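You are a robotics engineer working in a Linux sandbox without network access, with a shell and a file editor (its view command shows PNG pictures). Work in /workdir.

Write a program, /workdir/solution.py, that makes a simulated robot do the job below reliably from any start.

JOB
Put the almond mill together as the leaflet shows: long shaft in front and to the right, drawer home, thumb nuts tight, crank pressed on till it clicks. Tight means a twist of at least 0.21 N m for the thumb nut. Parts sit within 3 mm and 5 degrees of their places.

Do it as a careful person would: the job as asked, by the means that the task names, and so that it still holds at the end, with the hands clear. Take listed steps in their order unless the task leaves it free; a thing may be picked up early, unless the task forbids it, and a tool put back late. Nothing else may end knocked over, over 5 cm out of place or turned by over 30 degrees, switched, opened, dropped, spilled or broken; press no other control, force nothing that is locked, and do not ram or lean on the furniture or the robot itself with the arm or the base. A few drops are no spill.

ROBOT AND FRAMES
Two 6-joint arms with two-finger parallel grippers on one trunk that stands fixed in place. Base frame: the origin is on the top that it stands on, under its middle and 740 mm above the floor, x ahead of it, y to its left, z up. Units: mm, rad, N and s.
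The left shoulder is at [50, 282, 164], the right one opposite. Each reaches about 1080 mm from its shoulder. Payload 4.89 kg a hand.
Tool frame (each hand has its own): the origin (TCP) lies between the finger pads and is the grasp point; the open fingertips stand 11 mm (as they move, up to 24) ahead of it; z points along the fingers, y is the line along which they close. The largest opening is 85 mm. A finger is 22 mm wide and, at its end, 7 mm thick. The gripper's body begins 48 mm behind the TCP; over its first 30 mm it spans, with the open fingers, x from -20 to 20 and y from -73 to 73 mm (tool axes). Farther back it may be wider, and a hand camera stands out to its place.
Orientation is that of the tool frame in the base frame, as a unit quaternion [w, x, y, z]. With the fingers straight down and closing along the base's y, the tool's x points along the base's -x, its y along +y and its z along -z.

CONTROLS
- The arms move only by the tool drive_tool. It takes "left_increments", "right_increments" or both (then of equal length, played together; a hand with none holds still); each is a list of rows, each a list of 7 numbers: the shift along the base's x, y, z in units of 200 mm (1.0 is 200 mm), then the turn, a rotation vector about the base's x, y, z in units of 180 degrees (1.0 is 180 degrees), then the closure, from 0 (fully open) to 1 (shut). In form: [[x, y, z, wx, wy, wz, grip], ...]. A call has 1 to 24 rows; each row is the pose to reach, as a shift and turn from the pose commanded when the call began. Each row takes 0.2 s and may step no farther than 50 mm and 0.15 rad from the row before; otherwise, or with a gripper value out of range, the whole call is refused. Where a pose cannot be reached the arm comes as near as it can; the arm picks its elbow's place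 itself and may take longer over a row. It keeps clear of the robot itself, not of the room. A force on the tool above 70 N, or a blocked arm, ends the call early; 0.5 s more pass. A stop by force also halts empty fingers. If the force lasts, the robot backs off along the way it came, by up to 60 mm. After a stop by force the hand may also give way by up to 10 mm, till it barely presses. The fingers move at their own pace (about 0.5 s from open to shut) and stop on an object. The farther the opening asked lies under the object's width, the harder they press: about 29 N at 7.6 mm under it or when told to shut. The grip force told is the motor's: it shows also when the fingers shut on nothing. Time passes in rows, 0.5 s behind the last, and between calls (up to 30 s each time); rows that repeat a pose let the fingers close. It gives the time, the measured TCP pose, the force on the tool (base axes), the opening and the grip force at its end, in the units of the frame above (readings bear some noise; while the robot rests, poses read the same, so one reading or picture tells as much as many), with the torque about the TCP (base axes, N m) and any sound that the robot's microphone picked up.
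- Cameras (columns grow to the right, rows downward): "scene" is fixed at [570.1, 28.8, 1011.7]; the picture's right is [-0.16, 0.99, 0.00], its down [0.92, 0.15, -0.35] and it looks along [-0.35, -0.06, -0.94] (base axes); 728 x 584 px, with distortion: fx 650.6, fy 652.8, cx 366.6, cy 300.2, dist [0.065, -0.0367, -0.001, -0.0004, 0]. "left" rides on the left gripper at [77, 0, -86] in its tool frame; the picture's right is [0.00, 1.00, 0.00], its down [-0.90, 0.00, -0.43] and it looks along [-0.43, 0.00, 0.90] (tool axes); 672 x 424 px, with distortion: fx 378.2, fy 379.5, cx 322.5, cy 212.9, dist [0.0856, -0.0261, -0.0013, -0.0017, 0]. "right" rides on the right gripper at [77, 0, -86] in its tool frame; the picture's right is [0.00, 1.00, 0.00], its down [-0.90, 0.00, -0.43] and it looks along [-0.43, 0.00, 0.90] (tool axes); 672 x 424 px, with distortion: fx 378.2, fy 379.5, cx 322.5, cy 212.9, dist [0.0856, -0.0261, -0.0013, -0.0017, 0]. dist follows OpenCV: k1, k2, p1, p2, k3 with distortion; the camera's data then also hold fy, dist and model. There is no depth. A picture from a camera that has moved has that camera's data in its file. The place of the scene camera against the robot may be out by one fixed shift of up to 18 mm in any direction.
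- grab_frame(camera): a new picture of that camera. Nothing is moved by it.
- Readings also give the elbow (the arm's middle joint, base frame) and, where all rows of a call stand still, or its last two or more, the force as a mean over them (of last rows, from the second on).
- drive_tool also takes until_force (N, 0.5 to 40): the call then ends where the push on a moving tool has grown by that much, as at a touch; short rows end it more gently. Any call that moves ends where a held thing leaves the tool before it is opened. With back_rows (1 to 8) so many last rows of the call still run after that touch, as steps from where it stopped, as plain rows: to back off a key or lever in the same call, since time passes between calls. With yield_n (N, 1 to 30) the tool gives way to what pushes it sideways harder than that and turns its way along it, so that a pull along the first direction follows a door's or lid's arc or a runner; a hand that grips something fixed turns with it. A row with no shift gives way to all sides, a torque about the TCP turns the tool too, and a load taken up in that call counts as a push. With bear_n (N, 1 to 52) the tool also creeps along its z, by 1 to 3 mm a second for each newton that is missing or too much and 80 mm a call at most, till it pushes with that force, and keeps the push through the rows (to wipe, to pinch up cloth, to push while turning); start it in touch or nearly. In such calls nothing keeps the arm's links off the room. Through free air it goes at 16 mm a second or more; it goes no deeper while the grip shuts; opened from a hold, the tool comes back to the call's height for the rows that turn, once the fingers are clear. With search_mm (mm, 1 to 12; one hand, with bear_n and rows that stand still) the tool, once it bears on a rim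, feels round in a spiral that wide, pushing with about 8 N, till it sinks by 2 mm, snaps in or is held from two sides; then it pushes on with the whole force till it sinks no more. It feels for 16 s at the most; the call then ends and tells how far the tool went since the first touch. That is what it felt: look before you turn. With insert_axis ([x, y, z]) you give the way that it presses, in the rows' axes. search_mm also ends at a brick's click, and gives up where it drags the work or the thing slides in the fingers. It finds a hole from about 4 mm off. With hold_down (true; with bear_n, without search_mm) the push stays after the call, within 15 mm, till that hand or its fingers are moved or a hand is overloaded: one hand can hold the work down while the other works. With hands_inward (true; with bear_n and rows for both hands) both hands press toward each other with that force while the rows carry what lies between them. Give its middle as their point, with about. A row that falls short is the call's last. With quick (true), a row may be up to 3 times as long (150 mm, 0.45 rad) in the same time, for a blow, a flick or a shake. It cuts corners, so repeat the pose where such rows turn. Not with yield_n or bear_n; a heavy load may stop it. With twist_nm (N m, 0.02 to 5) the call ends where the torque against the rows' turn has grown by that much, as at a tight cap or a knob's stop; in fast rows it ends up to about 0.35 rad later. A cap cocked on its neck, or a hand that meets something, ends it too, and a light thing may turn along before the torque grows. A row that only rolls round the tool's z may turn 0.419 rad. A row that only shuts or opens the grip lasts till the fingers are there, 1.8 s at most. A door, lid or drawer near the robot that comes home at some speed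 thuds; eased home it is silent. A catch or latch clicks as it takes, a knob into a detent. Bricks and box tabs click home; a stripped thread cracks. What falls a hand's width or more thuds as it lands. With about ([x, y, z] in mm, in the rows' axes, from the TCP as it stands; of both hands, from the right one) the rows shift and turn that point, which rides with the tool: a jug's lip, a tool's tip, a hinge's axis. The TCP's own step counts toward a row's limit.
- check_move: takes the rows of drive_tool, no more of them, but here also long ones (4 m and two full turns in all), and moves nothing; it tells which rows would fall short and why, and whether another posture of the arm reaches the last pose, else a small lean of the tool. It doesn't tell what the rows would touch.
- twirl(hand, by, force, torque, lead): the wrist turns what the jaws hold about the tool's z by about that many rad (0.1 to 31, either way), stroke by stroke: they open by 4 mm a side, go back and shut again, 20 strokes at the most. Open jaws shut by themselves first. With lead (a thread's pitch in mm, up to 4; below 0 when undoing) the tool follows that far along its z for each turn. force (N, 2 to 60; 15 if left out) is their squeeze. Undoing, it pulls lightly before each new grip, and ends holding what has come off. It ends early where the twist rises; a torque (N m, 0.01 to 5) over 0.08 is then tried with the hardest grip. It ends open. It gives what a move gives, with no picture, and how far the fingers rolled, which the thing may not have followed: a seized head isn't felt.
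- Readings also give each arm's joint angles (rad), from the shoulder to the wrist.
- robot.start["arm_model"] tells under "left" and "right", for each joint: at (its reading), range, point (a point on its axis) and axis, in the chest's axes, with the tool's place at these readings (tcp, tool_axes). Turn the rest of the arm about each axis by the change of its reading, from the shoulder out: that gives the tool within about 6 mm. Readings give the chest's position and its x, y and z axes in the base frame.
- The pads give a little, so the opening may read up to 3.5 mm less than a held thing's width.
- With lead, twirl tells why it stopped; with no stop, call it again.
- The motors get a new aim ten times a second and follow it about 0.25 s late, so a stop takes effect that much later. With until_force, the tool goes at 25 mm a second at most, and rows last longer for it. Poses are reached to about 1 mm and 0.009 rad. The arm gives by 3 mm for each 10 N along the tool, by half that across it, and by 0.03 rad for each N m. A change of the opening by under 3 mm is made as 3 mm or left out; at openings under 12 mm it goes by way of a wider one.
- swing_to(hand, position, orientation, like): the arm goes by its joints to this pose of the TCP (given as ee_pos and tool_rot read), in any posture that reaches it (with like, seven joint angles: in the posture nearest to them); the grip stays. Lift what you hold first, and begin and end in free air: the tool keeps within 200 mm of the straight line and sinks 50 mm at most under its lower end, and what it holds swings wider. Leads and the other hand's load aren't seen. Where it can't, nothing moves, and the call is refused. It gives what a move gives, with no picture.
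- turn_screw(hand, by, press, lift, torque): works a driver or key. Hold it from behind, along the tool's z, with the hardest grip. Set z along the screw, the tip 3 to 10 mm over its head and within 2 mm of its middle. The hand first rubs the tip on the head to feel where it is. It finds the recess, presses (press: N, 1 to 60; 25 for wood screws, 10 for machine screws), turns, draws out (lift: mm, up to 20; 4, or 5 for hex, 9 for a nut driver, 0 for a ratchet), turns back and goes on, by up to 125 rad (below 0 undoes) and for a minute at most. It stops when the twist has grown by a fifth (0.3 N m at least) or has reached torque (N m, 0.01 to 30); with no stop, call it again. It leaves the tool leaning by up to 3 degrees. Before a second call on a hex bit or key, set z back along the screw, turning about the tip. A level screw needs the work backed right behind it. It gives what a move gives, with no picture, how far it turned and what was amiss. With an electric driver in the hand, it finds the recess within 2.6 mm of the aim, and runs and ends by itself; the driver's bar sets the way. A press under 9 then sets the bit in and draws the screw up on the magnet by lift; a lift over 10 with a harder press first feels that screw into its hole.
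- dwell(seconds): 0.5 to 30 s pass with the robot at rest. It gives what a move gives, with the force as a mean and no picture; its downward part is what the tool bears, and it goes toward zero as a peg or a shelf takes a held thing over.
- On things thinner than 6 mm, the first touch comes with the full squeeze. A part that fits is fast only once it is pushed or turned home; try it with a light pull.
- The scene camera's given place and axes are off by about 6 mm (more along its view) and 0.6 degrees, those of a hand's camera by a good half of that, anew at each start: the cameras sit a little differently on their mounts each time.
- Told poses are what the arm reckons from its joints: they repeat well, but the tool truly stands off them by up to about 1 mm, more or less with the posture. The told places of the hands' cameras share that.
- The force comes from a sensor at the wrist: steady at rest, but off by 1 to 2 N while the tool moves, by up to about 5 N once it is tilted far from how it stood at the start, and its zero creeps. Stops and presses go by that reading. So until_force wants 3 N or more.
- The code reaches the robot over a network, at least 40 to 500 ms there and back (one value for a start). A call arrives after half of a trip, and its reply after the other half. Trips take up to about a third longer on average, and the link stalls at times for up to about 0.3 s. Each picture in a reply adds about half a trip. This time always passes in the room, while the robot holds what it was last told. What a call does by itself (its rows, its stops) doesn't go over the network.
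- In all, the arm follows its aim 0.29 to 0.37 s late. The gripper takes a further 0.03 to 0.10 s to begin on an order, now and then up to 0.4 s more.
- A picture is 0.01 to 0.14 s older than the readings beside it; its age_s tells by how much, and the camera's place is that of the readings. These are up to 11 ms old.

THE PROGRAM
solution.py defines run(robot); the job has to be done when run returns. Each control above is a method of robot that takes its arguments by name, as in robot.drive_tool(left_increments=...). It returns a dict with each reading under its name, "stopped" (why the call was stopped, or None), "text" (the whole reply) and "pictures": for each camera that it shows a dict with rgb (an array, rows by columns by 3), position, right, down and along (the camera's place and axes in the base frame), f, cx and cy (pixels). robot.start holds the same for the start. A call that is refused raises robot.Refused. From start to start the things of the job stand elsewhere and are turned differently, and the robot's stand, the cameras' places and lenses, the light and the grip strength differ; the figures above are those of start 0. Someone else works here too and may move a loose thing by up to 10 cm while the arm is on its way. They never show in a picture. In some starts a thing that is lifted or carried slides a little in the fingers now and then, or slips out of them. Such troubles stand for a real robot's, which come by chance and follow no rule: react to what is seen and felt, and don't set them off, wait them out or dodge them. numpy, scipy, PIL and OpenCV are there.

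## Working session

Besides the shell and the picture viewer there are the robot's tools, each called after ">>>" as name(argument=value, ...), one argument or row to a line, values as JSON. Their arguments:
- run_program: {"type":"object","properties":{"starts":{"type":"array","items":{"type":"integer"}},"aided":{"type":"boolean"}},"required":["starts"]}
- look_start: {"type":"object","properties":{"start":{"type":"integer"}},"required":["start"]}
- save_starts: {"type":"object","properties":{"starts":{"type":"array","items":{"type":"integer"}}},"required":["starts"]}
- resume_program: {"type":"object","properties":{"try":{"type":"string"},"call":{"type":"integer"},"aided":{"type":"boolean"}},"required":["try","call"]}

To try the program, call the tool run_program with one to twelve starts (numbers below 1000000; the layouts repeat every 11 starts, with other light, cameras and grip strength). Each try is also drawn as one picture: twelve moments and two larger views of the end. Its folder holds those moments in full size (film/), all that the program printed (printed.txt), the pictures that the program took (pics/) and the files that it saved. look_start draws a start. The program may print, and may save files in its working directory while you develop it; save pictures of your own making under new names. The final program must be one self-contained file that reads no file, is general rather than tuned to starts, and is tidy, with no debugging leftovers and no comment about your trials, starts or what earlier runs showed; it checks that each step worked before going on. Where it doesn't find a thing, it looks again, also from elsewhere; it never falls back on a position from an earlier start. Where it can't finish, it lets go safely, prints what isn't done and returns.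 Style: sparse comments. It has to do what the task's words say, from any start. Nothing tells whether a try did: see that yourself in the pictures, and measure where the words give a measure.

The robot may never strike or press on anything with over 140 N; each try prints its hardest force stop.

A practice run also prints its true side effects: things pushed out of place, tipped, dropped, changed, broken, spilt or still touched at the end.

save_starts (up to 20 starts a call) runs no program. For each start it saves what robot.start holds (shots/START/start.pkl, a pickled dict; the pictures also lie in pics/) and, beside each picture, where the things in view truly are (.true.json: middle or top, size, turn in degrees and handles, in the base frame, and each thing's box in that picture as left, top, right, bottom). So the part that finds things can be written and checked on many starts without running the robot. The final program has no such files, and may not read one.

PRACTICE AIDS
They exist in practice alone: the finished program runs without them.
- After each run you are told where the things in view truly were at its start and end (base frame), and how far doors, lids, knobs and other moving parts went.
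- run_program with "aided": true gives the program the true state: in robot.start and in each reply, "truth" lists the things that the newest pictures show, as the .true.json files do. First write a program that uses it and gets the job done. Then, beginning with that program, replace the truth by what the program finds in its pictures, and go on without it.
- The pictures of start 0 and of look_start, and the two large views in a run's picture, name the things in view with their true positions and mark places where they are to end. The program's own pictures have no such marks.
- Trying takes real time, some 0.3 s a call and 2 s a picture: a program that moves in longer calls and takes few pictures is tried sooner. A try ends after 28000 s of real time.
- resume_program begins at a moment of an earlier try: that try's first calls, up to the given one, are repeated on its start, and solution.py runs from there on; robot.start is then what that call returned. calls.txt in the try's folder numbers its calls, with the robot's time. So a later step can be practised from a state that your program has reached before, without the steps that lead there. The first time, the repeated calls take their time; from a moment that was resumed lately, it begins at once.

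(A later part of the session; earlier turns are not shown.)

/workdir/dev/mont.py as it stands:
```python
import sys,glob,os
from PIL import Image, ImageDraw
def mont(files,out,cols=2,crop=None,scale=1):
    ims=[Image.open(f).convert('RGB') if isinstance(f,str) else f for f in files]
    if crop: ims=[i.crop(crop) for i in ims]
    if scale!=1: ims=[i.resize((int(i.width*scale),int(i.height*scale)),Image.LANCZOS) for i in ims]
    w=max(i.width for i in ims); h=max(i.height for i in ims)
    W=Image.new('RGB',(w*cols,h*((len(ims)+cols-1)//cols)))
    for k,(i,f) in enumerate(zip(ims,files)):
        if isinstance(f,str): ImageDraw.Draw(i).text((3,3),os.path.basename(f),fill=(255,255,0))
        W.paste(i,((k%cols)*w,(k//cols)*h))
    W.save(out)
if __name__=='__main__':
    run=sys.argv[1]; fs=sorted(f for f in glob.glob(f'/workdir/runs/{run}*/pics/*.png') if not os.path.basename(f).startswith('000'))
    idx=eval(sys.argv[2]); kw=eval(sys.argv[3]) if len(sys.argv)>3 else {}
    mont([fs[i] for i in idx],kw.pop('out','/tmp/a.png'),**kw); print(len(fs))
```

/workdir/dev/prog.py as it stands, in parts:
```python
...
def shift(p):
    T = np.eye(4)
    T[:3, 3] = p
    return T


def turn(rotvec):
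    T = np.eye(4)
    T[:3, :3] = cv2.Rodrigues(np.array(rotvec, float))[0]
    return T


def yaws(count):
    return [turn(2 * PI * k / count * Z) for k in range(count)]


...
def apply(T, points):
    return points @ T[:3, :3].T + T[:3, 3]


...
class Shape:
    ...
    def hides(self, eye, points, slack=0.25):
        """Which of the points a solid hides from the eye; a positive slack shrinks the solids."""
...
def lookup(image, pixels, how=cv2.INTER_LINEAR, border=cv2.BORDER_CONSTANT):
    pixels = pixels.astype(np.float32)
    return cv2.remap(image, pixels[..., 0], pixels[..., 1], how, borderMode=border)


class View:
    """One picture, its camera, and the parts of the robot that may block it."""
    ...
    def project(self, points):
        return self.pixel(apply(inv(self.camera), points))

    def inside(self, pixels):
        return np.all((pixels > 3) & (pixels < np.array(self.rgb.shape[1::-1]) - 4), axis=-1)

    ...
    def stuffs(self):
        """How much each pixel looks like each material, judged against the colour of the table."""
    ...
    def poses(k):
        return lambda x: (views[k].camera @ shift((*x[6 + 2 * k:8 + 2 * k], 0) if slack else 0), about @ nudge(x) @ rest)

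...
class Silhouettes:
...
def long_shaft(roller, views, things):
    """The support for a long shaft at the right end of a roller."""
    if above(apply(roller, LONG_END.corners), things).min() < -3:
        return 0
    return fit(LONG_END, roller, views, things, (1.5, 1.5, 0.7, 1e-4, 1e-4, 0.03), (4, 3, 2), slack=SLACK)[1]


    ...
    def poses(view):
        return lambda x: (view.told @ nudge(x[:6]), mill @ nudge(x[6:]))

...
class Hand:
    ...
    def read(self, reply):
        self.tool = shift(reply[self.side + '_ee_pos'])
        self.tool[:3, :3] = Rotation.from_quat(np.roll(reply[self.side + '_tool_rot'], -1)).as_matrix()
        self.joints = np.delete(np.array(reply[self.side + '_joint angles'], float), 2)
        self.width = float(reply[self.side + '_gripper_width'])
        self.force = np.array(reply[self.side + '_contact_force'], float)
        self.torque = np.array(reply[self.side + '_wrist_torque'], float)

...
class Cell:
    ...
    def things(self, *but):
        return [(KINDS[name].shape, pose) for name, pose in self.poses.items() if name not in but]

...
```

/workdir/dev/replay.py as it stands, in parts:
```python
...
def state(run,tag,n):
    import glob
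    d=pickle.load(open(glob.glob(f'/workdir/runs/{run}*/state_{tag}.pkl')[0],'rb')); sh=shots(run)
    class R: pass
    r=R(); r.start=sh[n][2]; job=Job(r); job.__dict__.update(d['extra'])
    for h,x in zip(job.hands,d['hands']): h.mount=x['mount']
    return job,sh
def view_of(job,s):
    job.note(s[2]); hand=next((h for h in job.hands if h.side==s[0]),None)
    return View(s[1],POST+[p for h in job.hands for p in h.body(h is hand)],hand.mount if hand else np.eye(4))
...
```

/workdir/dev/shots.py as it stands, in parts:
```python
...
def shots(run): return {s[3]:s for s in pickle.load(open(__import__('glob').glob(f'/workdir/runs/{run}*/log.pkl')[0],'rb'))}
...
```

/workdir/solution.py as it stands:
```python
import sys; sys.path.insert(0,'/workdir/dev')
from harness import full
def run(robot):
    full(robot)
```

>>> run_program(
  starts=[78,79,80,81,82,83,84,85,86,87,88],
)

```text
start 78: the program ran to its end; ended at 1099 s after 486 calls; force stops 0; side effects: none; picture: runs/055_start78/film.png
truly, at the start (base frame, mm): flour drawer middle [88.0, 171.0, 21.0], turned -90.0 degrees; short shaft roller middle [278.0, -147.0, 30.0], turned -10.0 degrees; long shaft roller middle [191.0, -152.0, 30.0], turned 4.0 degrees; mill hopper middle [290.0, 158.0, 28.0], turned -155.0 degrees; hopper lid middle [216.0, 338.0, 17.0], turned -122.0 degrees; thumb nut middle [-2.0, -77.0, 9.0], turned -88.0 degrees; thumb nut middle [47.0, -84.0, 9.0], turned -101.0 degrees; mill crank middle [62.0, -278.0, 9.0], turned -21.0 degrees; leaflet middle [499.0, 94.0, 133.0], turned -91.0 degrees; roller rest middle [237.0, -138.0, 7.0], turned -102.0 degrees
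truly, at the end (base frame, mm): flour drawer middle [205.0, 11.0, 29.0], turned -90.0 degrees; short shaft roller middle [237.0, 10.0, 98.0], turned 0.0 degrees; long shaft roller middle [192.0, -12.0, 98.0], turned -180.0 degrees; mill hopper middle [215.0, 11.0, 153.0], turned 91.0 degrees; hopper lid middle [216.0, 11.0, 191.0], turned 91.0 degrees; thumb nut middle [215.0, -58.0, 137.0], turned 157.0 degrees; thumb nut middle [215.0, 78.0, 137.0], turned 142.0 degrees; mill crank middle [193.0, -109.0, 68.0], turned 1.0 degrees; leaflet middle [499.0, 94.0, 133.0], turned -91.0 degrees; roller rest middle [237.0, -138.0, 7.0], turned -102.0 degrees; gun barrel middle [280.0, -580.0, 45.0], turned -90.0 degrees; round nozzle middle [175.0, -524.0, 22.0], turned -90.0 degrees; nozzle block middle [175.0, -560.0, 11.0], turned -90.0 degrees; star nozzle middle [175.0, -596.0, 22.0], turned -90.0 degrees
Trying again: the hopper does not sit right in the fingers.
The almond mill is together.

start 79: the program ran to its end; ended at 890 s after 445 calls; force stops 0; side effects: none; picture: runs/055_start79/film.png
truly, at the start (base frame, mm): flour drawer middle [34.0, 133.0, 21.0], turned -97.0 degrees; short shaft roller middle [322.0, -226.0, 30.0], turned 6.0 degrees; long shaft roller middle [241.0, -257.0, 30.0], turned 21.0 degrees; mill hopper middle [288.0, 217.0, 28.0], turned -125.0 degrees; hopper lid middle [128.0, 292.0, 17.0], turned 161.0 degrees; thumb nut middle [173.0, -90.0, 9.0], turned -73.0 degrees; thumb nut middle [3.0, -131.0, 9.0], turned -32.0 degrees; mill crank middle [60.0, -288.0, 9.0], turned -28.0 degrees; leaflet middle [502.0, 28.0, 133.0], turned -85.0 degrees
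truly, at the end (base frame, mm): flour drawer middle [205.0, 10.0, 29.0], turned -90.0 degrees; short shaft roller middle [237.0, 11.0, 98.0], turned 180.0 degrees; long shaft roller middle [192.0, -12.0, 98.0], turned -180.0 degrees; mill hopper middle [215.0, 11.0, 153.0], turned 90.0 degrees; hopper lid middle [215.0, 12.0, 191.0], turned -90.0 degrees; thumb nut middle [215.0, -58.0, 137.0], turned 17.0 degrees; thumb nut middle [215.0, 78.0, 137.0], turned -145.0 degrees; mill crank middle [192.0, -109.0, 68.0], turned 179.0 degrees; roller rest middle [281.0, -230.0, 7.0], turned -85.0 degrees; gun barrel middle [280.0, -580.0, 45.0], turned -90.0 degrees; round nozzle middle [175.0, -524.0, 22.0], turned -90.0 degrees; leaflet middle [502.0, 28.0, 133.0], turned -85.0 degrees; nozzle block middle [175.0, -560.0, 11.0], turned -90.0 degrees; star nozzle middle [175.0, -596.0, 22.0], turned -90.0 degrees
The almond mill is together.

start 80: the program ran to its end; ended at 825 s after 438 calls; force stops 0; side effects: none; picture: runs/055_start80/film.png
truly, at the start (base frame, mm): flour drawer middle [315.0, -81.0, 21.0], turned 80.0 degrees; short shaft roller middle [61.0, 232.0, 30.0], turned 171.0 degrees; long shaft roller middle [148.0, 241.0, 30.0], turned -174.0 degrees; mill hopper middle [41.0, -168.0, 28.0], turned 104.0 degrees; hopper lid middle [243.0, -233.0, 17.0], turned -13.0 degrees; thumb nut middle [187.0, -78.0, 9.0], turned 29.0 degrees; thumb nut middle [300.0, 84.0, 9.0], turned -28.0 degrees; mill crank middle [316.0, 263.0, 9.0], turned 167.0 degrees
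truly, at the end (base frame, mm): flour drawer middle [145.0, 39.0, 29.0], turned 90.0 degrees; short shaft roller middle [112.0, 40.0, 98.0], turned 0.0 degrees; long shaft roller middle [158.0, 62.0, 98.0], turned 0.0 degrees; mill hopper middle [136.0, 40.0, 153.0], turned 90.0 degrees; hopper lid middle [136.0, 40.0, 191.0], turned 90.0 degrees; thumb nut middle [135.0, 108.0, 137.0], turned 94.0 degrees; thumb nut middle [135.0, -28.0, 137.0], turned 37.0 degrees; mill crank middle [157.0, 159.0, 68.0], turned -179.0 degrees; roller rest middle [103.0, 225.0, 7.0], turned 80.0 degrees
The almond mill is together.

start 81: the program ran to its end; ended at 916 s after 457 calls; force stops 0; side effects: none; picture: runs/055_start81/film.png
truly, at the start (base frame, mm): flour drawer middle [45.0, 130.0, 21.0], turned -60.0 degrees; short shaft roller middle [250.0, -199.0, 30.0], turned 2.0 degrees; long shaft roller middle [166.0, -224.0, 30.0], turned 17.0 degrees; mill hopper middle [226.0, 232.0, 28.0], turned -116.0 degrees; hopper lid middle [23.0, 293.0, 17.0], turned -127.0 degrees; thumb nut middle [91.0, -115.0, 9.0], turned -64.0 degrees; thumb nut middle [37.0, -125.0, 9.0], turned -57.0 degrees; mill crank middle [19.0, -271.0, 9.0], turned -30.0 degrees; leaflet middle [440.0, 22.0, 133.0], turned -96.0 degrees; roller rest middle [208.0, -200.0, 7.0], turned -89.0 degrees
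truly, at the end (base frame, mm): flour drawer middle [155.0, 11.0, 29.0], turned -90.0 degrees; short shaft roller middle [187.0, 10.0, 98.0], turned 0.0 degrees; long shaft roller middle [142.0, -12.0, 98.0], turned 180.0 degrees; mill hopper middle [165.0, 10.0, 153.0], turned 90.0 degrees; hopper lid middle [165.0, 10.0, 191.0], turned 90.0 degrees; thumb nut middle [165.0, -58.0, 137.0], turned 179.0 degrees; thumb nut middle [165.0, 78.0, 137.0], turned -169.0 degrees; mill crank middle [142.0, -109.0, 68.0], turned 180.0 degrees; roller rest middle [208.0, -200.0, 7.0], turned -89.0 degrees; leaflet middle [440.0, 22.0, 133.0], turned -96.0 degrees; gun barrel middle [230.0, -580.0, 45.0], turned -90.0 degrees
Trying again: the first nut slipped out of the hand.
The almond mill is together.

start 82: the program ran to its end; ended at 696 s after 286 calls; force stops 0; side effects: am nut2 on the floor; picture: runs/055_start82/film.png
truly, at the start (base frame, mm): flour drawer middle [239.0, 114.0, 21.0], turned -14.0 degrees; short shaft roller middle [309.0, -210.0, 30.0], turned 5.0 degrees; long shaft roller middle [226.0, -238.0, 30.0], turned 19.0 degrees; mill hopper middle [261.0, 325.0, 28.0], turned 65.0 degrees; hopper lid middle [17.0, 255.0, 17.0], turned -5.0 degrees; thumb nut middle [128.0, -162.0, 9.0], turned -61.0 degrees; thumb nut middle [14.0, -177.0, 9.0], turned -88.0 degrees; leaflet middle [507.0, -31.0, 133.0], turned -88.0 degrees; roller rest middle [267.0, -213.0, 7.0], turned -87.0 degrees
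truly, at the end (base frame, mm): flour drawer middle [205.0, -39.0, 29.0], turned -90.0 degrees; short shaft roller middle [237.0, -40.0, 98.0], turned 0.0 degrees; long shaft roller middle [192.0, -63.0, 98.0], turned 2.0 degrees; mill hopper middle [215.0, -40.0, 153.0], turned -90.0 degrees; hopper lid middle [17.0, 255.0, 17.0], turned -5.0 degrees; thumb nut middle [128.0, -162.0, 9.0], turned -61.0 degrees; roller rest middle [267.0, -213.0, 7.0], turned -87.0 degrees; leaflet middle [507.0, -31.0, 133.0], turned -88.0 degrees; round nozzle middle [175.0, -574.0, 22.0], turned -90.0 degrees; gun barrel middle [280.0, -630.0, 45.0], turned -90.0 degrees
Trying again: the hopper slipped out of the hand.
Trying again: the first nut slipped out of the hand.
Trying again: the first nut slipped out of the hand.
Stopped: the first nut was not found.
Not done: first nut, second nut, crank, lid.

start 83: the program ran to its end; ended at 1026 s after 498 calls; force stops 0; side effects: none; picture: runs/055_start83/film.png
truly, at the start (base frame, mm): flour drawer middle [34.0, 127.0, 21.0], turned -92.0 degrees; short shaft roller middle [271.0, -194.0, 30.0], turned -3.0 degrees; long shaft roller middle [185.0, -211.0, 30.0], turned 12.0 degrees; mill hopper middle [341.0, 305.0, 28.0], turned 138.0 degrees; hopper lid middle [83.0, 261.0, 17.0], turned 86.0 degrees; thumb nut middle [164.0, -49.0, 9.0], turned -115.0 degrees; thumb nut middle [80.0, -150.0, 9.0], turned -122.0 degrees; mill crank middle [66.0, -246.0, 9.0], turned 1.0 degrees; leaflet middle [449.0, -38.0, 133.0], turned -92.0 degrees
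truly, at the end (base frame, mm): flour drawer middle [205.0, 59.0, 29.0], turned -90.0 degrees; short shaft roller middle [237.0, 61.0, 98.0], turned -1.0 degrees; long shaft roller middle [192.0, 38.0, 98.0], turned -180.0 degrees; mill hopper middle [215.0, 60.0, 153.0], turned -90.0 degrees; hopper lid middle [214.0, 60.0, 191.0], turned 90.0 degrees; thumb nut middle [215.0, -8.0, 137.0], turned 157.0 degrees; thumb nut middle [215.0, 128.0, 137.0], turned 122.0 degrees; mill crank middle [192.0, -60.0, 68.0], turned 180.0 degrees; roller rest middle [229.0, -191.0, 7.0], turned -94.0 degrees; gun barrel middle [280.0, -530.0, 45.0], turned -90.0 degrees; round nozzle middle [175.0, -474.0, 22.0], turned -90.0 degrees; leaflet middle [449.0, -38.0, 133.0], turned -92.0 degrees; nozzle block middle [175.0, -510.0, 11.0], turned -90.0 degrees; star nozzle middle [175.0, -546.0, 22.0], turned -90.0 degrees
Trying again: the drawer slipped out of the hand.
Trying again: the left arm has no free way.
Trying again: the left arm has no free way.
The almond mill is together.

start 84: the program ran to its end; ended at 111 s after 40 calls; force stops 0; side effects: none; picture: runs/055_start84/film.png
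truly, at the start (base frame, mm): flour drawer middle [61.0, 141.0, 21.0], turned -58.0 degrees; short shaft roller middle [311.0, -146.0, 30.0], turned -10.0 degrees; long shaft roller middle [224.0, -153.0, 30.0], turned 5.0 degrees; mill hopper middle [281.0, 166.0, 28.0], turned -63.0 degrees; hopper lid middle [44.0, 260.0, 17.0], turned 97.0 degrees; thumb nut middle [52.0, -66.0, 9.0], turned 72.0 degrees; thumb nut middle [116.0, -118.0, 9.0], turned 142.0 degrees; mill crank middle [125.0, -297.0, 9.0], turned 13.0 degrees; leaflet middle [498.0, -49.0, 133.0], turned -85.0 degrees; roller rest middle [270.0, -138.0, 7.0], turned -101.0 degrees
truly, at the end (base frame, mm): flour drawer middle [61.0, 141.0, 21.0], turned -58.0 degrees; short shaft roller middle [311.0, -146.0, 30.0], turned -10.0 degrees; long shaft roller middle [224.0, -153.0, 30.0], turned 5.0 degrees; mill hopper middle [281.0, 166.0, 28.0], turned -63.0 degrees; hopper lid middle [44.0, 260.0, 17.0], turned 97.0 degrees; thumb nut middle [52.0, -66.0, 9.0], turned 72.0 degrees; thumb nut middle [116.0, -118.0, 9.0], turned 142.0 degrees; mill crank middle [125.0, -297.0, 9.0], turned 13.0 degrees; roller rest middle [270.0, -138.0, 7.0], turned -101.0 degrees; leaflet middle [498.0, -49.0, 133.0], turned -85.0 degrees; gun barrel middle [280.0, -580.0, 45.0], turned -90.0 degrees; round nozzle middle [175.0, -524.0, 22.0], turned -90.0 degrees; nozzle block middle [175.0, -560.0, 11.0], turned -90.0 degrees; star nozzle middle [175.0, -596.0, 22.0], turned -90.0 degrees
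Stopped: the ends of the long roller could not be told apart.
Not done: drawer, long roller, short roller, hopper, first nut, second nut, crank, lid.

start 85: the program ran to its end; ended at 900 s after 462 calls; force stops 0; side effects: none; picture: runs/055_start85/film.png
truly, at the start (base frame, mm): flour drawer middle [110.0, 135.0, 21.0], turned -79.0 degrees; short shaft roller middle [332.0, -192.0, 30.0], turned -2.0 degrees; long shaft roller middle [247.0, -210.0, 30.0], turned 13.0 degrees; mill hopper middle [274.0, 242.0, 28.0], turned 84.0 degrees; thumb nut middle [147.0, -224.0, 9.0], turned -22.0 degrees; thumb nut middle [103.0, -103.0, 9.0], turned 102.0 degrees; mill crank middle [140.0, -305.0, 9.0], turned -26.0 degrees; leaflet middle [515.0, 70.0, 133.0], turned -91.0 degrees; roller rest middle [290.0, -189.0, 7.0], turned -93.0 degrees
truly, at the end (base frame, mm): flour drawer middle [205.0, 10.0, 29.0], turned -90.0 degrees; long shaft roller middle [192.0, -12.0, 98.0], turned -180.0 degrees; mill hopper middle [215.0, 10.0, 153.0], turned -90.0 degrees; hopper lid middle [215.0, 10.0, 191.0], turned -90.0 degrees; thumb nut middle [215.0, 78.0, 137.0], turned -139.0 degrees; thumb nut middle [215.0, -58.0, 137.0], turned -13.0 degrees; mill crank middle [191.0, -109.0, 68.0], turned 180.0 degrees; roller rest middle [290.0, -189.0, 7.0], turned -93.0 degrees; leaflet middle [515.0, 70.0, 133.0], turned -91.0 degrees; gun barrel middle [280.0, -580.0, 45.0], turned -90.0 degrees; round nozzle middle [175.0, -524.0, 22.0], turned -90.0 degrees; nozzle block middle [175.0, -560.0, 11.0], turned -90.0 degrees; star nozzle middle [175.0, -596.0, 22.0], turned -90.0 degrees
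The almond mill is together.

start 86: the program ran to its end; ended at 972 s after 491 calls; force stops 0; side effects: none; picture: runs/055_start86/film.png
truly, at the start (base frame, mm): flour drawer middle [48.0, 173.0, 21.0], turned -93.0 degrees; short shaft roller middle [310.0, -240.0, 30.0], turned -7.0 degrees; long shaft roller middle [224.0, -251.0, 30.0], turned 8.0 degrees; mill hopper middle [297.0, 191.0, 28.0], turned 61.0 degrees; hopper lid middle [124.0, 294.0, 17.0], turned 168.0 degrees; thumb nut middle [130.0, -172.0, 9.0], turned 19.0 degrees; thumb nut middle [186.0, -133.0, 9.0], turned -78.0 degrees; mill crank middle [84.0, -274.0, 9.0], turned -4.0 degrees; leaflet middle [499.0, 14.0, 133.0], turned -87.0 degrees; roller rest middle [269.0, -234.0, 7.0], turned -98.0 degrees
truly, at the end (base frame, mm): flour drawer middle [205.0, 10.0, 29.0], turned -90.0 degrees; long shaft roller middle [192.0, -13.0, 98.0], turned -180.0 degrees; mill hopper middle [215.0, 10.0, 153.0], turned -90.0 degrees; hopper lid middle [215.0, 9.0, 191.0], turned 90.0 degrees; thumb nut middle [215.0, 78.0, 137.0], turned -71.0 degrees; thumb nut middle [215.0, -58.0, 137.0], turned -106.0 degrees; mill crank middle [193.0, -110.0, 68.0], turned 1.0 degrees; roller rest middle [269.0, -234.0, 7.0], turned -98.0 degrees; gun barrel middle [280.0, -580.0, 45.0], turned -90.0 degrees; leaflet middle [499.0, 14.0, 133.0], turned -87.0 degrees
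Trying again: the hand did not get round the drawer.
Trying again: the crank slipped out of the hand.
The almond mill is together.

start 87: the program ran to its end; ended at 909 s after 456 calls; force stops 0; side effects: none; picture: runs/055_start87/film.png
truly, at the start (base frame, mm): flour drawer middle [63.0, 124.0, 21.0], turned -67.0 degrees; short shaft roller middle [309.0, -141.0, 30.0], turned -5.0 degrees; long shaft roller middle [223.0, -154.0, 30.0], turned 9.0 degrees; mill hopper middle [300.0, 169.0, 28.0], turned 141.0 degrees; hopper lid middle [114.0, 271.0, 17.0], turned -148.0 degrees; thumb nut middle [52.0, -61.0, 9.0], turned -99.0 degrees; thumb nut middle [118.0, -121.0, 9.0], turned -77.0 degrees; mill crank middle [74.0, -263.0, 9.0], turned -29.0 degrees; leaflet middle [527.0, 53.0, 133.0], turned -89.0 degrees; roller rest middle [267.0, -136.0, 7.0], turned -96.0 degrees
truly, at the end (base frame, mm): flour drawer middle [205.0, 11.0, 29.0], turned -90.0 degrees; short shaft roller middle [237.0, 10.0, 98.0], turned 0.0 degrees; long shaft roller middle [192.0, -12.0, 98.0], turned 180.0 degrees; mill hopper middle [215.0, 10.0, 153.0], turned -90.0 degrees; hopper lid middle [216.0, 10.0, 191.0], turned -90.0 degrees; thumb nut middle [215.0, 78.0, 137.0], turned -158.0 degrees; thumb nut middle [215.0, -58.0, 137.0], turned 167.0 degrees; mill crank middle [192.0, -109.0, 68.0], turned 1.0 degrees; roller rest middle [267.0, -136.0, 7.0], turned -96.0 degrees; gun barrel middle [280.0, -580.0, 45.0], turned -90.0 degrees; leaflet middle [527.0, 53.0, 133.0], turned -89.0 degrees
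Trying again: the first nut slipped out of the hand.
The almond mill is together.

start 88: the program ran to its end; ended at 1035 s after 424 calls; force stops 0; side effects: none; picture: runs/055_start88/film.png
truly, at the start (base frame, mm): flour drawer middle [267.0, -94.0, 21.0], turned 100.0 degrees; short shaft roller middle [34.0, 247.0, 30.0], turned 153.0 degrees; long shaft roller middle [119.0, 228.0, 30.0], turned 167.0 degrees; mill hopper middle [61.0, -168.0, 28.0], turned 105.0 degrees; hopper lid middle [314.0, -273.0, 17.0], turned 142.0 degrees; thumb nut middle [320.0, 62.0, 9.0], turned 126.0 degrees; thumb nut middle [285.0, 195.0, 9.0], turned 103.0 degrees; mill crank middle [259.0, 302.0, 9.0], turned -179.0 degrees
truly, at the end (base frame, mm): flour drawer middle [145.0, 39.0, 29.0], turned 90.0 degrees; long shaft roller middle [158.0, 62.0, 98.0], turned 0.0 degrees; mill hopper middle [135.0, 40.0, 153.0], turned 90.0 degrees; hopper lid middle [134.0, 40.0, 191.0], turned 90.0 degrees; thumb nut middle [135.0, -28.0, 137.0], turned -173.0 degrees; thumb nut middle [135.0, 108.0, 137.0], turned 167.0 degrees; mill crank middle [157.0, 159.0, 68.0], turned -179.0 degrees; roller rest middle [72.0, 227.0, 7.0], turned 62.0 degrees
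The almond mill is together.
```

```bash
cd /workdir && cp dev/solution_safe.py solution.py; cat runs/055_start84/log.txt | cut -c1-170; echo; grep -n "plan hopper" -A200 runs/055_start82/log.txt | grep -v "  mill\|  base" | cut -c1-190 | head -70
```

```text
   8 mill [215.82  10.42   0.  ] 0.4707444968351237
  17 mount left [-1.32  1.25 -0.96] mill [214.75   8.6   -0.  ]
  25 mount right [-3.52 -1.69 -2.43] mill [215.17   9.61  -0.02]
  25 search drawer (array([ 69.23, 145.01,   0.  ]), -58) 0.73
  25 search short roller (array([ 310.88, -147.38,   30.  ]), 80) 0.82
  25 search long roller (array([ 228.58, -131.66,   30.  ]), 79) 0.8
  25 search hopper (array([281.58, 164.99,   0.  ]), 117) 0.84
  25 search lid (array([ 44.16, 258.21,   0.  ]), 98) 0.78
  25 search roller rest (array([ 269.7 , -139.96,    0.  ]), 79) 0.93
  25 search crank (array([  87.73, -275.9 ,    9.  ]), -77) 0.82
  25 search first nut (array([ 52.17, -67.07,  -0.  ]), 0) 0.63
  25 search second nut (array([ 116.36, -118.98,   -0.  ]), 0) 0.6
  27 ends long roller [0.36 0.46 0.06 0.03]
  29 ends long roller [0.41 0.42 0.07 0.03]
  31 ends long roller [0.4  0.51 0.07 0.02]
  34 ends long roller [0.49 0.5  0.07 0.02]
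  36 ends long roller [0.55 0.5  0.05 0.01]
  39 ends long roller [0.47 0.53 0.05 0.01]
  39 Traceback (most recent call last):
  File "/workdir/dev/prog.py", line 1942, in run
    job.survey()
    ~~~~~~~~~~^^
  File "/workdir/dev/harness.py", line 51, in sv
    def sv(self): surv(self); save(self,'survey')
                  ~~~~^^^^^^
  File "/workdir/dev/prog.py", line 1514, in survey
    self.tell_ends('long roller', 'short roller')
    ~~~~~~~~~~~~~~^^^^^^^^^^^^^^^^^^^^^^^^^^^^^^^
  File "/workdir/dev/prog.py", line 1554, in tell_ends
    raise Failed(f'the ends of the {names[0]} could not be told apart')
prog.Failed: the ends of the long roller could not be told apart

  39 PRINT Stopped: the ends of the long roller could not be told apart.
  40 PRINT Not done: drawer, long roller, short roller, hopper, first nut, second nut, crank, lid.

57: 107 plan hopper left [ 330. -310.  330.] room 5.0 lean 10 10
58- 111 glance hopper 70.4 [ 1.5  -0.26  0.01] 0.0 0.81
59- 115 glance hopper 56.0 [0.47 2.01 0.31] 0.0 0.67
60- 117   [117] drive_tool stopped: stopped in row 12 (left hand): the held thing left the tool; the commanded pose is now the measured one
61- 117 PRINT Trying again: the hopper slipped out of the hand.
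62- 123 spot hopper [311.34 188.18  18.19] 3 (array([312.1 , 216.89,  27.9 ]), 0, 0.0) 0.86
63: 123 plan hopper left [ 330. -310.  330.] room 5.0 lean 0 0
64- 127 glance hopper 70.4 [ 1.21 -0.31  0.37] 0.0 0.75
65- 131 glance hopper 56.0 [1.28 0.35 0.01] 0.0 0.7
66- 134   held [-0.19 -1.32 -0.22] [-0.15 -0.06  0.03] 0.7 0.72
68- 136   held [ 0.1  -0.27 -0.15] [-0.02  0.02  0.  ] 0.72 0.74
70- 138   held [-0.26 -0.18  0.04] [ 0.01  0.02 -0.04] 0.74 0.72
72- 140   held [-0.05 -0.08  0.07] [-0.06 -0.02  0.01] 0.72 0.72
74- 143 seat hopper short 1.2 [0.27 0.56 1.17] [-0.2 -0.6 -1.3]
78- 152 check hopper [0.56 0.35 0.57] [-0.15 -0.26  0.41] 0.8
79- 152 == state hopper call 152 t 322.6
80- 152 plan first nut right [330. 310. 330.] room 5.0 lean 15 15
81- 155 glance first nut 41.6 [0.63 0.17 0.21] 0.0 0.71
82- 159 glance first nut 27.2 [-0.3   0.02 -0.03] 0.0 0.69
83- 160   [160] drive_tool stopped: stopped in row 4 (right hand): the held thing left the tool; the commanded pose is now the measured one
84- 160 PRINT Trying again: the first nut slipped out of the hand.
85- 167 spot first nut [  14.22 -176.8    10.17] 3 (array([  16.25, -176.48,    8.3 ]), 0, 0.0) 0.71
86- 173 spot first nut [  16.25 -176.48    8.3 ] 3 (array([  16.  , -176.22,    8.3 ]), 0, 0.0) 0.68
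87- 173 plan first nut right [330. 310. 330.] room 5.0 lean 15 15
88- 177 glance first nut 41.2 [0.03 0.87 0.66] 0.0 0.8
89- 181 glance first nut 26.8 [ 1.03 -0.57 -0.17] 0.0 0.69
90- 183   [183] drive_tool stopped: stopped in row 13 (right hand): the held thing left the tool; the commanded pose is now the measured one
91- 183 PRINT Trying again: the first nut slipped out of the hand.
92- 184   [184] extra {'heard': 'thud, thud, thud'}
93- 189 spot first nut [  36.67 -139.68   18.26] 3 None 0
94- 196 spot first nut [  60. -110.   20.] 3 None 0
95- 203 spot first nut [  60. -300.   20.] 3 None 0
96- 211 spot first nut [ 230. -110.   20.] 3 None 0
97- 218 spot first nut [215.4  -39.82 139.99] 3 None 0
98- 227 spot first nut [ 60. 110.  20.] 3 None 0
99- 235 spot first nut [ 230. -300.   20.] 3 None 0
100- 243 spot first nut [230. 110.  20.] 3 None 0
101- 251 spot first nut [ 400. -110.   20.] 3 None 0
102- 257 spot first nut [ 400. -300.   20.] 3 None 0
103- 264 spot first nut [ 60. 300.  20.] 3 None 0
104- 271 spot first nut [400. 110.  20.] 3 None 0
105- 278 spot first nut [230. 300.  20.] 3 None 0
106- 285 spot first nut [400. 300.  20.] 3 None 0
107- 285 Traceback (most recent call last):
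108-  File "/workdir/dev/prog.py", line 1944, in run
109-    job.install(name)
110-    ~~~~~~~~~~~^^^^^^
111-  File "/workdir/dev/harness.py", line 50, in ins
112-    def ins(self,name): inst(self,name); save(self,name.replace(' ','_'))
113-                        ~~~~^^^^^^^^^^^
114-  File "/workdir/dev/prog.py", line 1914, in install
115-    self.find_again(name)
116-    ~~~~~~~~~~~~~~~^^^^^^
117-  File "/workdir/dev/prog.py", line 1559, in find_again
118-    self.find(name)
119-    ~~~~~~~~~^^^^^^
120-  File "/workdir/dev/prog.py", line 1539, in find
121-    raise Lost(f'the {name} was not found')
122-prog.Lost: the first nut was not found
123-
124- 285 PRINT Stopped: the first nut was not found.
125- 286 PRINT Not done: first nut, second nut, crank, lid.
```

View /workdir/runs/055_start84/film.png

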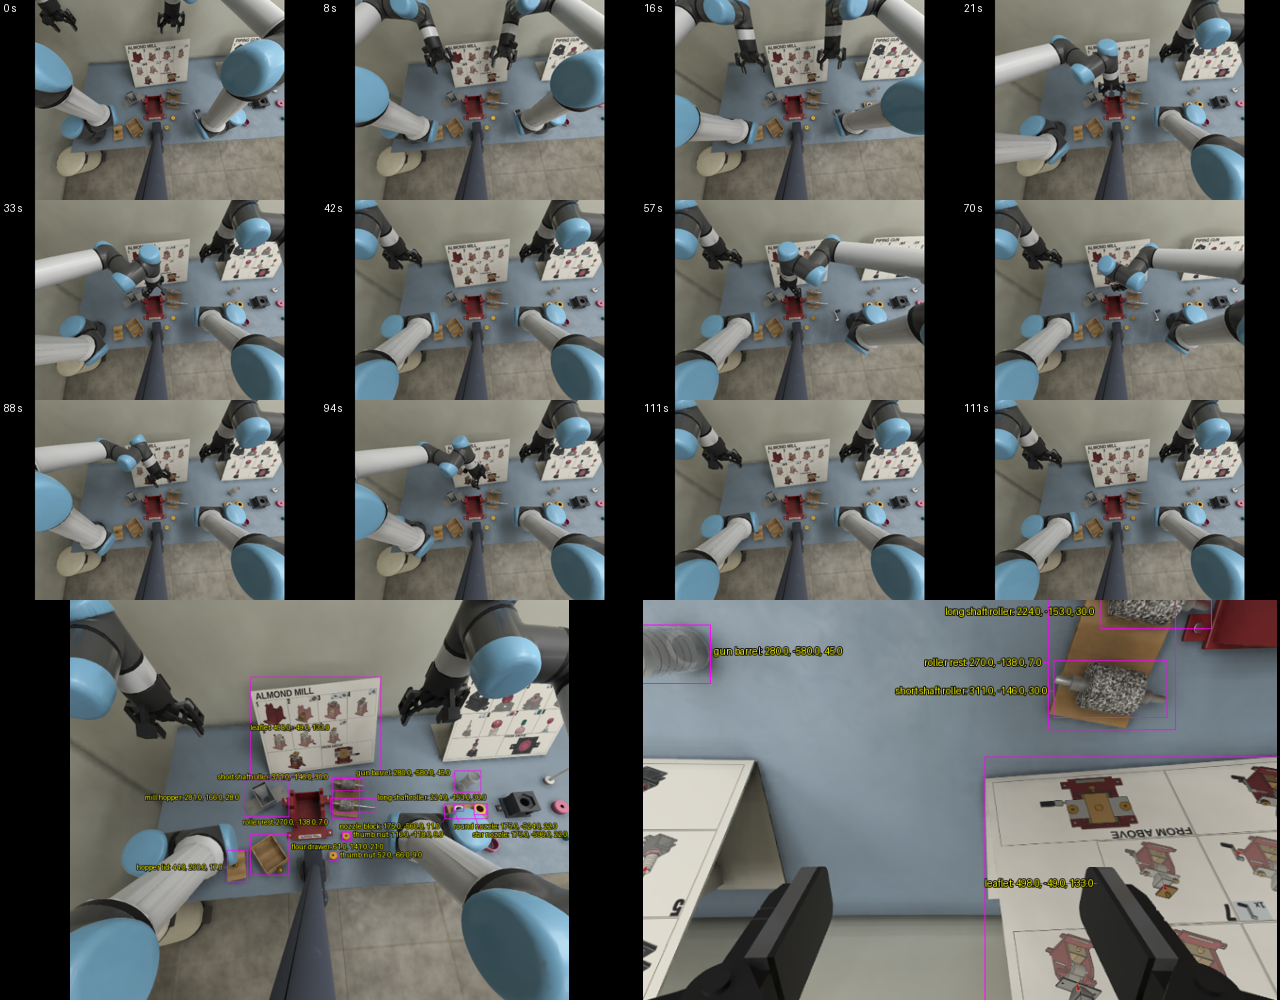

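```bash
cd /workdir && cat dev/replay.py; cat dev/shots.py; grep -h "ends long" runs/05[35]_*/log.txt runs/046_*/log.txt | awk '{$1="";print}' | sort | uniq -c | sort -k1,1nr | head -70
```

```text
import sys; sys.path.insert(0,'/workdir/dev')
from shots import *
def state(run,tag,n):
    import glob
    d=pickle.load(open(glob.glob(f'/workdir/runs/{run}*/state_{tag}.pkl')[0],'rb')); sh=shots(run)
    class R: pass
    r=R(); r.start=sh[n][2]; job=Job(r); job.__dict__.update(d['extra'])
    for h,x in zip(job.hands,d['hands']): h.mount=x['mount']
    return job,sh
def view_of(job,s):
    job.note(s[2]); hand=next((h for h in job.hands if h.side==s[0]),None)
    return View(s[1],POST+[p for h in job.hands for p in h.body(h is hand)],hand.mount if hand else np.eye(4))
def nearest(job,hand,q,pts,but=()):
    arm,T=links(hand.side,q); out=[]; named=[(n,KINDS[n].shape,p) for n,p in job.poses.items() if n not in but]+[(f'post{i}',*p) for i,p in enumerate(POST)]+[('kerb',*k) for k in KERBS]
    for k,l in enumerate(arm[3:],3):
        b,r=link_balls([l]); out+=[((s.distance(apply(inv(p),b[0]))-r).min(),f'link{k}',n) for n,s,p in named]
    P=apply(T[0],pts)
    for n,s,p in named:
        D=s.distance(apply(inv(p),P)); out.append((D.min(),f'tool{pts[D.argmin()].round()}',n))
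    w,wr=link_balls(arm[6:])
    out+=[(link_distance(l,P[None]).min()-22,'tool',f'own{k}') for k,l in enumerate(arm[:6])]+[((link_distance(l,w)-wr).min()-33,'wrist',f'own{k}') for k,l in enumerate(arm[:3])]
    return [(round(float(d),1),a,b) for d,a,b in sorted(out)[:3]]
import sys; sys.path.insert(0,'/workdir/dev')
from harness import *
from PIL import Image, ImageDraw
from mont import mont
def shots(run): return {s[3]:s for s in pickle.load(open(__import__('glob').glob(f'/workdir/runs/{run}*/log.pkl')[0],'rb'))}
def lab(s):
    im=Image.fromarray(s[1]['rgb']); ImageDraw.Draw(im).text((3,3),f'{s[3]} {s[0]}',fill=(255,255,0)); return im
if __name__=='__main__':
    ims=[]
    for a in sys.argv[2:]:
        run,ks=a.split(':'); sh=shots(run); ims+=[lab(sh[min(sh,key=lambda n:abs(n-int(k)))]) for k in ks.split(',')]
    mont(ims,'/tmp/a.png',**eval(sys.argv[1]))
      1  ends long roller [0. 0. 0. 0.81]
      1  ends long roller [0. 0.6 0.03 0. ]
      1  ends long roller [0. 0.72 0. 0. ]
      1  ends long roller [0. 0.75 0.02 0. ]
      1  ends long roller [0.01 0.43 0.02 0. ]
      1  ends long roller [0.01 0.54 0.03 0. ]
      1  ends long roller [0.01 0.72 0.01 0. ]
      1  ends long roller [0.01 0.74 0.03 0. ]
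      1  ends long roller [0.01 0.79 0.07 0.01]
      1  ends long roller [0.02 0.43 0.07 0.01]
      1  ends long roller [0.03 0. 0. 0.42]
      1  ends long roller [0.03 0.85 0.02 0. ]
      1  ends long roller [0.03 0.85 0.03 0. ]
      1  ends long roller [0.04 0. 0.05 0.64]
      1  ends long roller [0.04 0.42 0.06 0.02]
      1  ends long roller [0.04 0.6 0.07 0.01]
      1  ends long roller [0.04 0.77 0.06 0. ]
      1  ends long roller [0.1 0.85 0.11 0.01]
      1  ends long roller [0.16 0. 0.77 0. ]
      1  ends long roller [0.23 0.72 0.03 0.02]
      1  ends long roller [0.24 0.66 0.02 0. ]
      1  ends long roller [0.26 0.51 0.01 0. ]
      1  ends long roller [0.28 0.61 0.04 0. ]
      1  ends long roller [0.31 0.53 0.01 0. ]
      1  ends long roller [0.31 0.66 0.01 0. ]
      1  ends long roller [0.31 0.81 0. 0. ]
      1  ends long roller [0.32 0. 0.64 0.11]
      1  ends long roller [0.32 0.49 0.02 0. ]
      1  ends long roller [0.32 0.55 0.01 0. ]
      1  ends long roller [0.33 0.53 0.01 0. ]
      1  ends long roller [0.36 0.46 0.06 0.03]
      1  ends long roller [0.36 0.74 0.01 0.02]
      1  ends long roller [0.38 0.45 0. 0. ]
      1  ends long roller [0.39 0.04 0.17 0.02]
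      1  ends long roller [0.4 0.43 0.02 0. ]
      1  ends long roller [0.4 0.51 0.07 0.02]
      1  ends long roller [0.4 0.77 0. 0. ]
      1  ends long roller [0.41 0.42 0.07 0.03]
      1  ends long roller [0.41 0.66 0.03 0. ]
      1  ends long roller [0.45 0.26 0.17 0.02]
      1  ends long roller [0.46 0.35 0. 0. ]
      1  ends long roller [0.47 0.04 0.24 0.04]
      1  ends long roller [0.47 0.53 0.05 0.01]
      1  ends long roller [0.49 0.07 0.07 0. ]
      1  ends long roller [0.49 0.5 0.07 0.02]
      1  ends long roller [0.55 0.5 0.05 0.01]
      1  ends long roller [0.57 0.24 0.24 0.03]
      1  ends long roller [0.72 0. 0.17 0. ]
```

```bash
cd /workdir && cat > /tmp/ends.py <<'EOF'
import sys; sys.path.insert(0,'/workdir/dev')
from replay import *
sh=shots('055_start84'); ims=[]
L=shift((228.58,-131.66,30))@turn(np.radians(79)*Z)
for n in (27,29,31,34,36,39):
    s=sh[n]; v=View(s[1],[]); im=Image.fromarray(s[1]['rgb']); d=ImageDraw.Draw(im)
    c=v.project(L[None,:3,3])[0]
    im=im.crop((c[0]-190,c[1]-150,c[0]+190,c[1]+150)); ImageDraw.Draw(im).text((3,3),f'{n} {s[0]}',fill=(255,255,0)); ims.append(im)
mont(ims,'/tmp/a.png',cols=3,scale=1.3)
EOF
python3 /tmp/ends.py
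```

```text
(no output)
```

View /tmp/a.png

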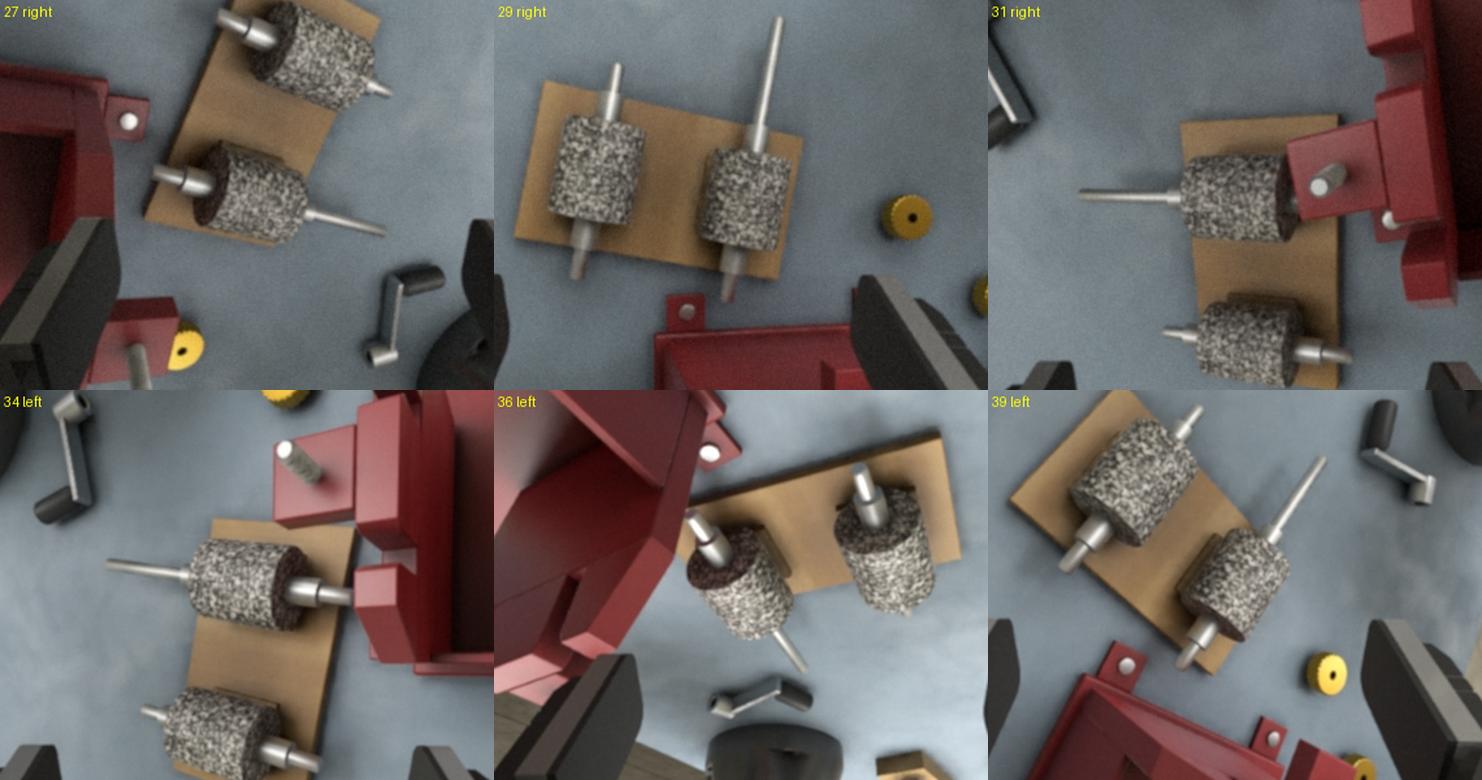

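```bash
cd /workdir && cat > dev/ends_eval.py <<'EOF'
import sys; sys.path.insert(0,'/workdir/dev')
from replay import *
import glob,re
def cases(pats):
    for d in sorted(sum((glob.glob(f'/workdir/runs/{p}*') for p in pats),[])):
        run=d.split('/')[-1]
        try: L=open(d+'/log.txt').read().splitlines()
        except OSError: continue
        sv=[i for i,l in enumerate(L) if '== state survey' in l]
        ns=[int(l.split()[0]) for l in L[:sv[0] if sv else None] if 'ends long' in l]
        if run=='055_start84':
            job,_=state('053_start73','survey',ns[0]); sh=shots(run)
            for h,m in zip(job.hands,([-1.32,1.25,-0.96],[-3.52,-1.69,-2.43])): h.mount=shift(m)
        elif sv: job,sh=state(run,'survey',ns[0])
        else: continue
        yield run,job,[view_of(job,sh[n]) for n in ns]
def steel(end,views,things):
    spine=apply(end,np.outer(np.linspace(68,SHAFT_END-4,12),X)); tot=n=0
    for v in views:
        px=v.project(spine); seen=v.inside(px)
        for shape,pose in v.blockers+things: seen&=~shape.hides(apply(inv(pose),v.camera[:3,3]),apply(inv(pose),spine),-1)
        m=cv2.blur(v.stuffs()['steel'].astype(np.float32),(5,5))
        tot+=lookup(m,px[None])[0][seen].sum(); n+=seen.sum()
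    return tot/(n+2)
if __name__=='__main__':
    for run,job,views in cases(sys.argv[1:]):
        names=('long roller','short roller'); shape=KINDS['short roller'].shape; others=job.things(*names)
        for k in sorted({1,len(views)}):
            vs=views[:k]
            parts=[fit(shape,job.poses[n],vs,others,(3,3,1,1e-4,1e-4,0.03),slack=SLACK)[0] for n in names]
            ends=[p@y for p in parts for y in yaws(2)]; th=others+[(shape,p) for p in parts]
            print(run,k,'edge',np.round([long_shaft(e,vs,th) for e in ends],2),'steel',np.round([steel(e,vs,th) for e in ends],2),flush=True)
EOF
(OMP_NUM_THREADS=1 timeout 560 python3 dev/ends_eval.py 055 053 > /tmp/e1.txt 2>&1 &); OMP_NUM_THREADS=1 timeout 560 python3 dev/ends_eval.py 046 044 > /tmp/e2.txt 2>&1; sleep 5; cat /tmp/e1.txt /tmp/e2.txt
```

```text
053_start67 1 edge [0.77 0.37 0.   0.  ] steel [0.86 0.   0.   0.  ]
053_start68 1 edge [0.72 0.01 0.01 0.  ] steel [0.8 0.  0.  0. ]
053_start69 1 edge [0.47 0.04 0.24 0.04] steel [0.8 0.  0.  0. ]
053_start70 1 edge [0.79 0.   0.   0.  ] steel [0.83 0.   0.   0.  ]
053_start71 1 edge [0.81 0.   0.   0.  ] steel [0.63 0.   0.   0.  ]
053_start72 1 edge [0.64 0.   0.03 0.  ] steel [0.86 0.   0.   0.  ]
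053_start73 1 edge [0.72 0.28 0.03 0.02] steel [0.86 0.19 0.01 0.  ]
053_start74 1 edge [0.77 0.   0.03 0.  ] steel [0.86 0.   0.   0.  ]
053_start75 1 edge [0.5  0.01 0.03 0.  ] steel [0.84 0.   0.   0.  ]
053_start76 1 edge [0.43 0.39 0.03 0.  ] steel [0.81 0.   0.   0.  ]
053_start76 3 edge [0.65 0.27 0.02 0.  ] steel [0.94 0.04 0.   0.  ]
053_start77 1 edge [0.72 0.   0.16 0.  ] steel [0.82 0.   0.04 0.  ]
055_start78 1 edge [0.79 0.35 0.   0.  ] steel [0.86 0.   0.   0.  ]
055_start79 1 edge [0.64 0.05 0.05 0.  ] steel [0.85 0.   0.   0.  ]
055_start80 1 edge [0.39 0.03 0.19 0.02] steel [0.82 0.   0.01 0.  ]
055_start80 3 edge [0.58 0.17 0.25 0.04] steel [0.91 0.09 0.1  0.  ]
055_start81 1 edge [0.43 0.02 0.07 0.01] steel [0.86 0.   0.   0.  ]
055_start82 1 edge [0.85 0.1  0.11 0.01] steel [0.78 0.   0.   0.  ]
055_start83 1 edge [0.77 0.   0.02 0.  ] steel [0.83 0.   0.   0.  ]
055_start84 1 edge [0.44 0.34 0.06 0.03] steel [0.84 0.04 0.   0.  ]
055_start84 6 edge [0.49 0.42 0.04 0.01] steel [0.93 0.07 0.   0.  ]
055_start85 1 edge [0.43 0.01 0.02 0.  ] steel [0.82 0.   0.   0.  ]
055_start86 1 edge [0.57 0.   0.03 0.  ] steel [0.79 0.   0.   0.  ]
055_start87 1 edge [0.51 0.26 0.01 0.  ] steel [0.85 0.   0.   0.  ]
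055_start88 1 edge [0.77 0.   0.15 0.  ] steel [0.82 0.   0.13 0.  ]
044_start45 1 edge [0.46 0.14 0.   0.  ] steel [0.85 0.03 0.01 0.  ]
044_start45 2 edge [0.48 0.28 0.   0.  ] steel [0.92 0.08 0.01 0.  ]
044_start46 1 edge [0.68 0.   0.02 0.  ] steel [0.85 0.   0.   0.03]
044_start47 1 edge [0.6  0.03 0.17 0.01] steel [0.83 0.   0.   0.  ]
044_start48 1 edge [0.79 0.   0.   0.  ] steel [0.86 0.   0.   0.  ]
044_start49 1 edge [0.43 0.03 0.02 0.  ] steel [0.82 0.   0.   0.  ]
044_start50 1 edge [0.83 0.03 0.02 0.  ] steel [0.86 0.   0.   0.  ]
044_start51 1 edge [0.75 0.22 0.02 0.  ] steel [0.85 0.15 0.   0.  ]
044_start52 1 edge [0.43 0.01 0.02 0.  ] steel [0.86 0.   0.   0.  ]
044_start53 1 edge [0.66 0.01 0.04 0.  ] steel [0.83 0.   0.   0.  ]
044_start54 1 edge [0.43 0.18 0.02 0.  ] steel [0.81 0.03 0.   0.  ]
044_start54 2 edge [0.63 0.33 0.02 0.  ] steel [0.92 0.06 0.   0.  ]
044_start55 1 edge [0.67 0.01 0.2  0.  ] steel [0.8  0.   0.05 0.  ]
046_start56 1 edge [0.3  0.3  0.01 0.  ] steel [0.85 0.   0.   0.  ]
046_start56 6 edge [0.6  0.27 0.05 0.  ] steel [0.93 0.11 0.   0.  ]
046_start57 1 edge [0.85 0.04 0.03 0.  ] steel [0.78 0.   0.   0.  ]
046_start58 1 edge [0.49 0.02 0.06 0.  ] steel [0.83 0.   0.   0.  ]
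046_start59 1 edge [0.58 0.04 0.07 0.01] steel [0.86 0.   0.   0.01]
046_start60 1 edge [0.85 0.02 0.02 0.  ] steel [0.83 0.   0.   0.  ]
046_start61 1 edge [0.81 0.01 0.07 0.01] steel [0.86 0.   0.   0.  ]
046_start62 1 edge [0.75 0.36 0.01 0.02] steel [0.7  0.16 0.   0.  ]
046_start63 1 edge [0.43 0.04 0.06 0.02] steel [0.86 0.   0.   0.  ]
046_start64 1 edge [0.77 0.03 0.06 0.  ] steel [0.84 0.   0.   0.  ]
046_start65 1 edge [0.43 0.4  0.02 0.  ] steel [0.82 0.06 0.   0.  ]
046_start65 2 edge [0.68 0.33 0.01 0.  ] steel [0.92 0.08 0.   0.  ]
046_start66 1 edge [0.64 0.11 0.32 0.  ] steel [0.82 0.   0.16 0.  ]
```

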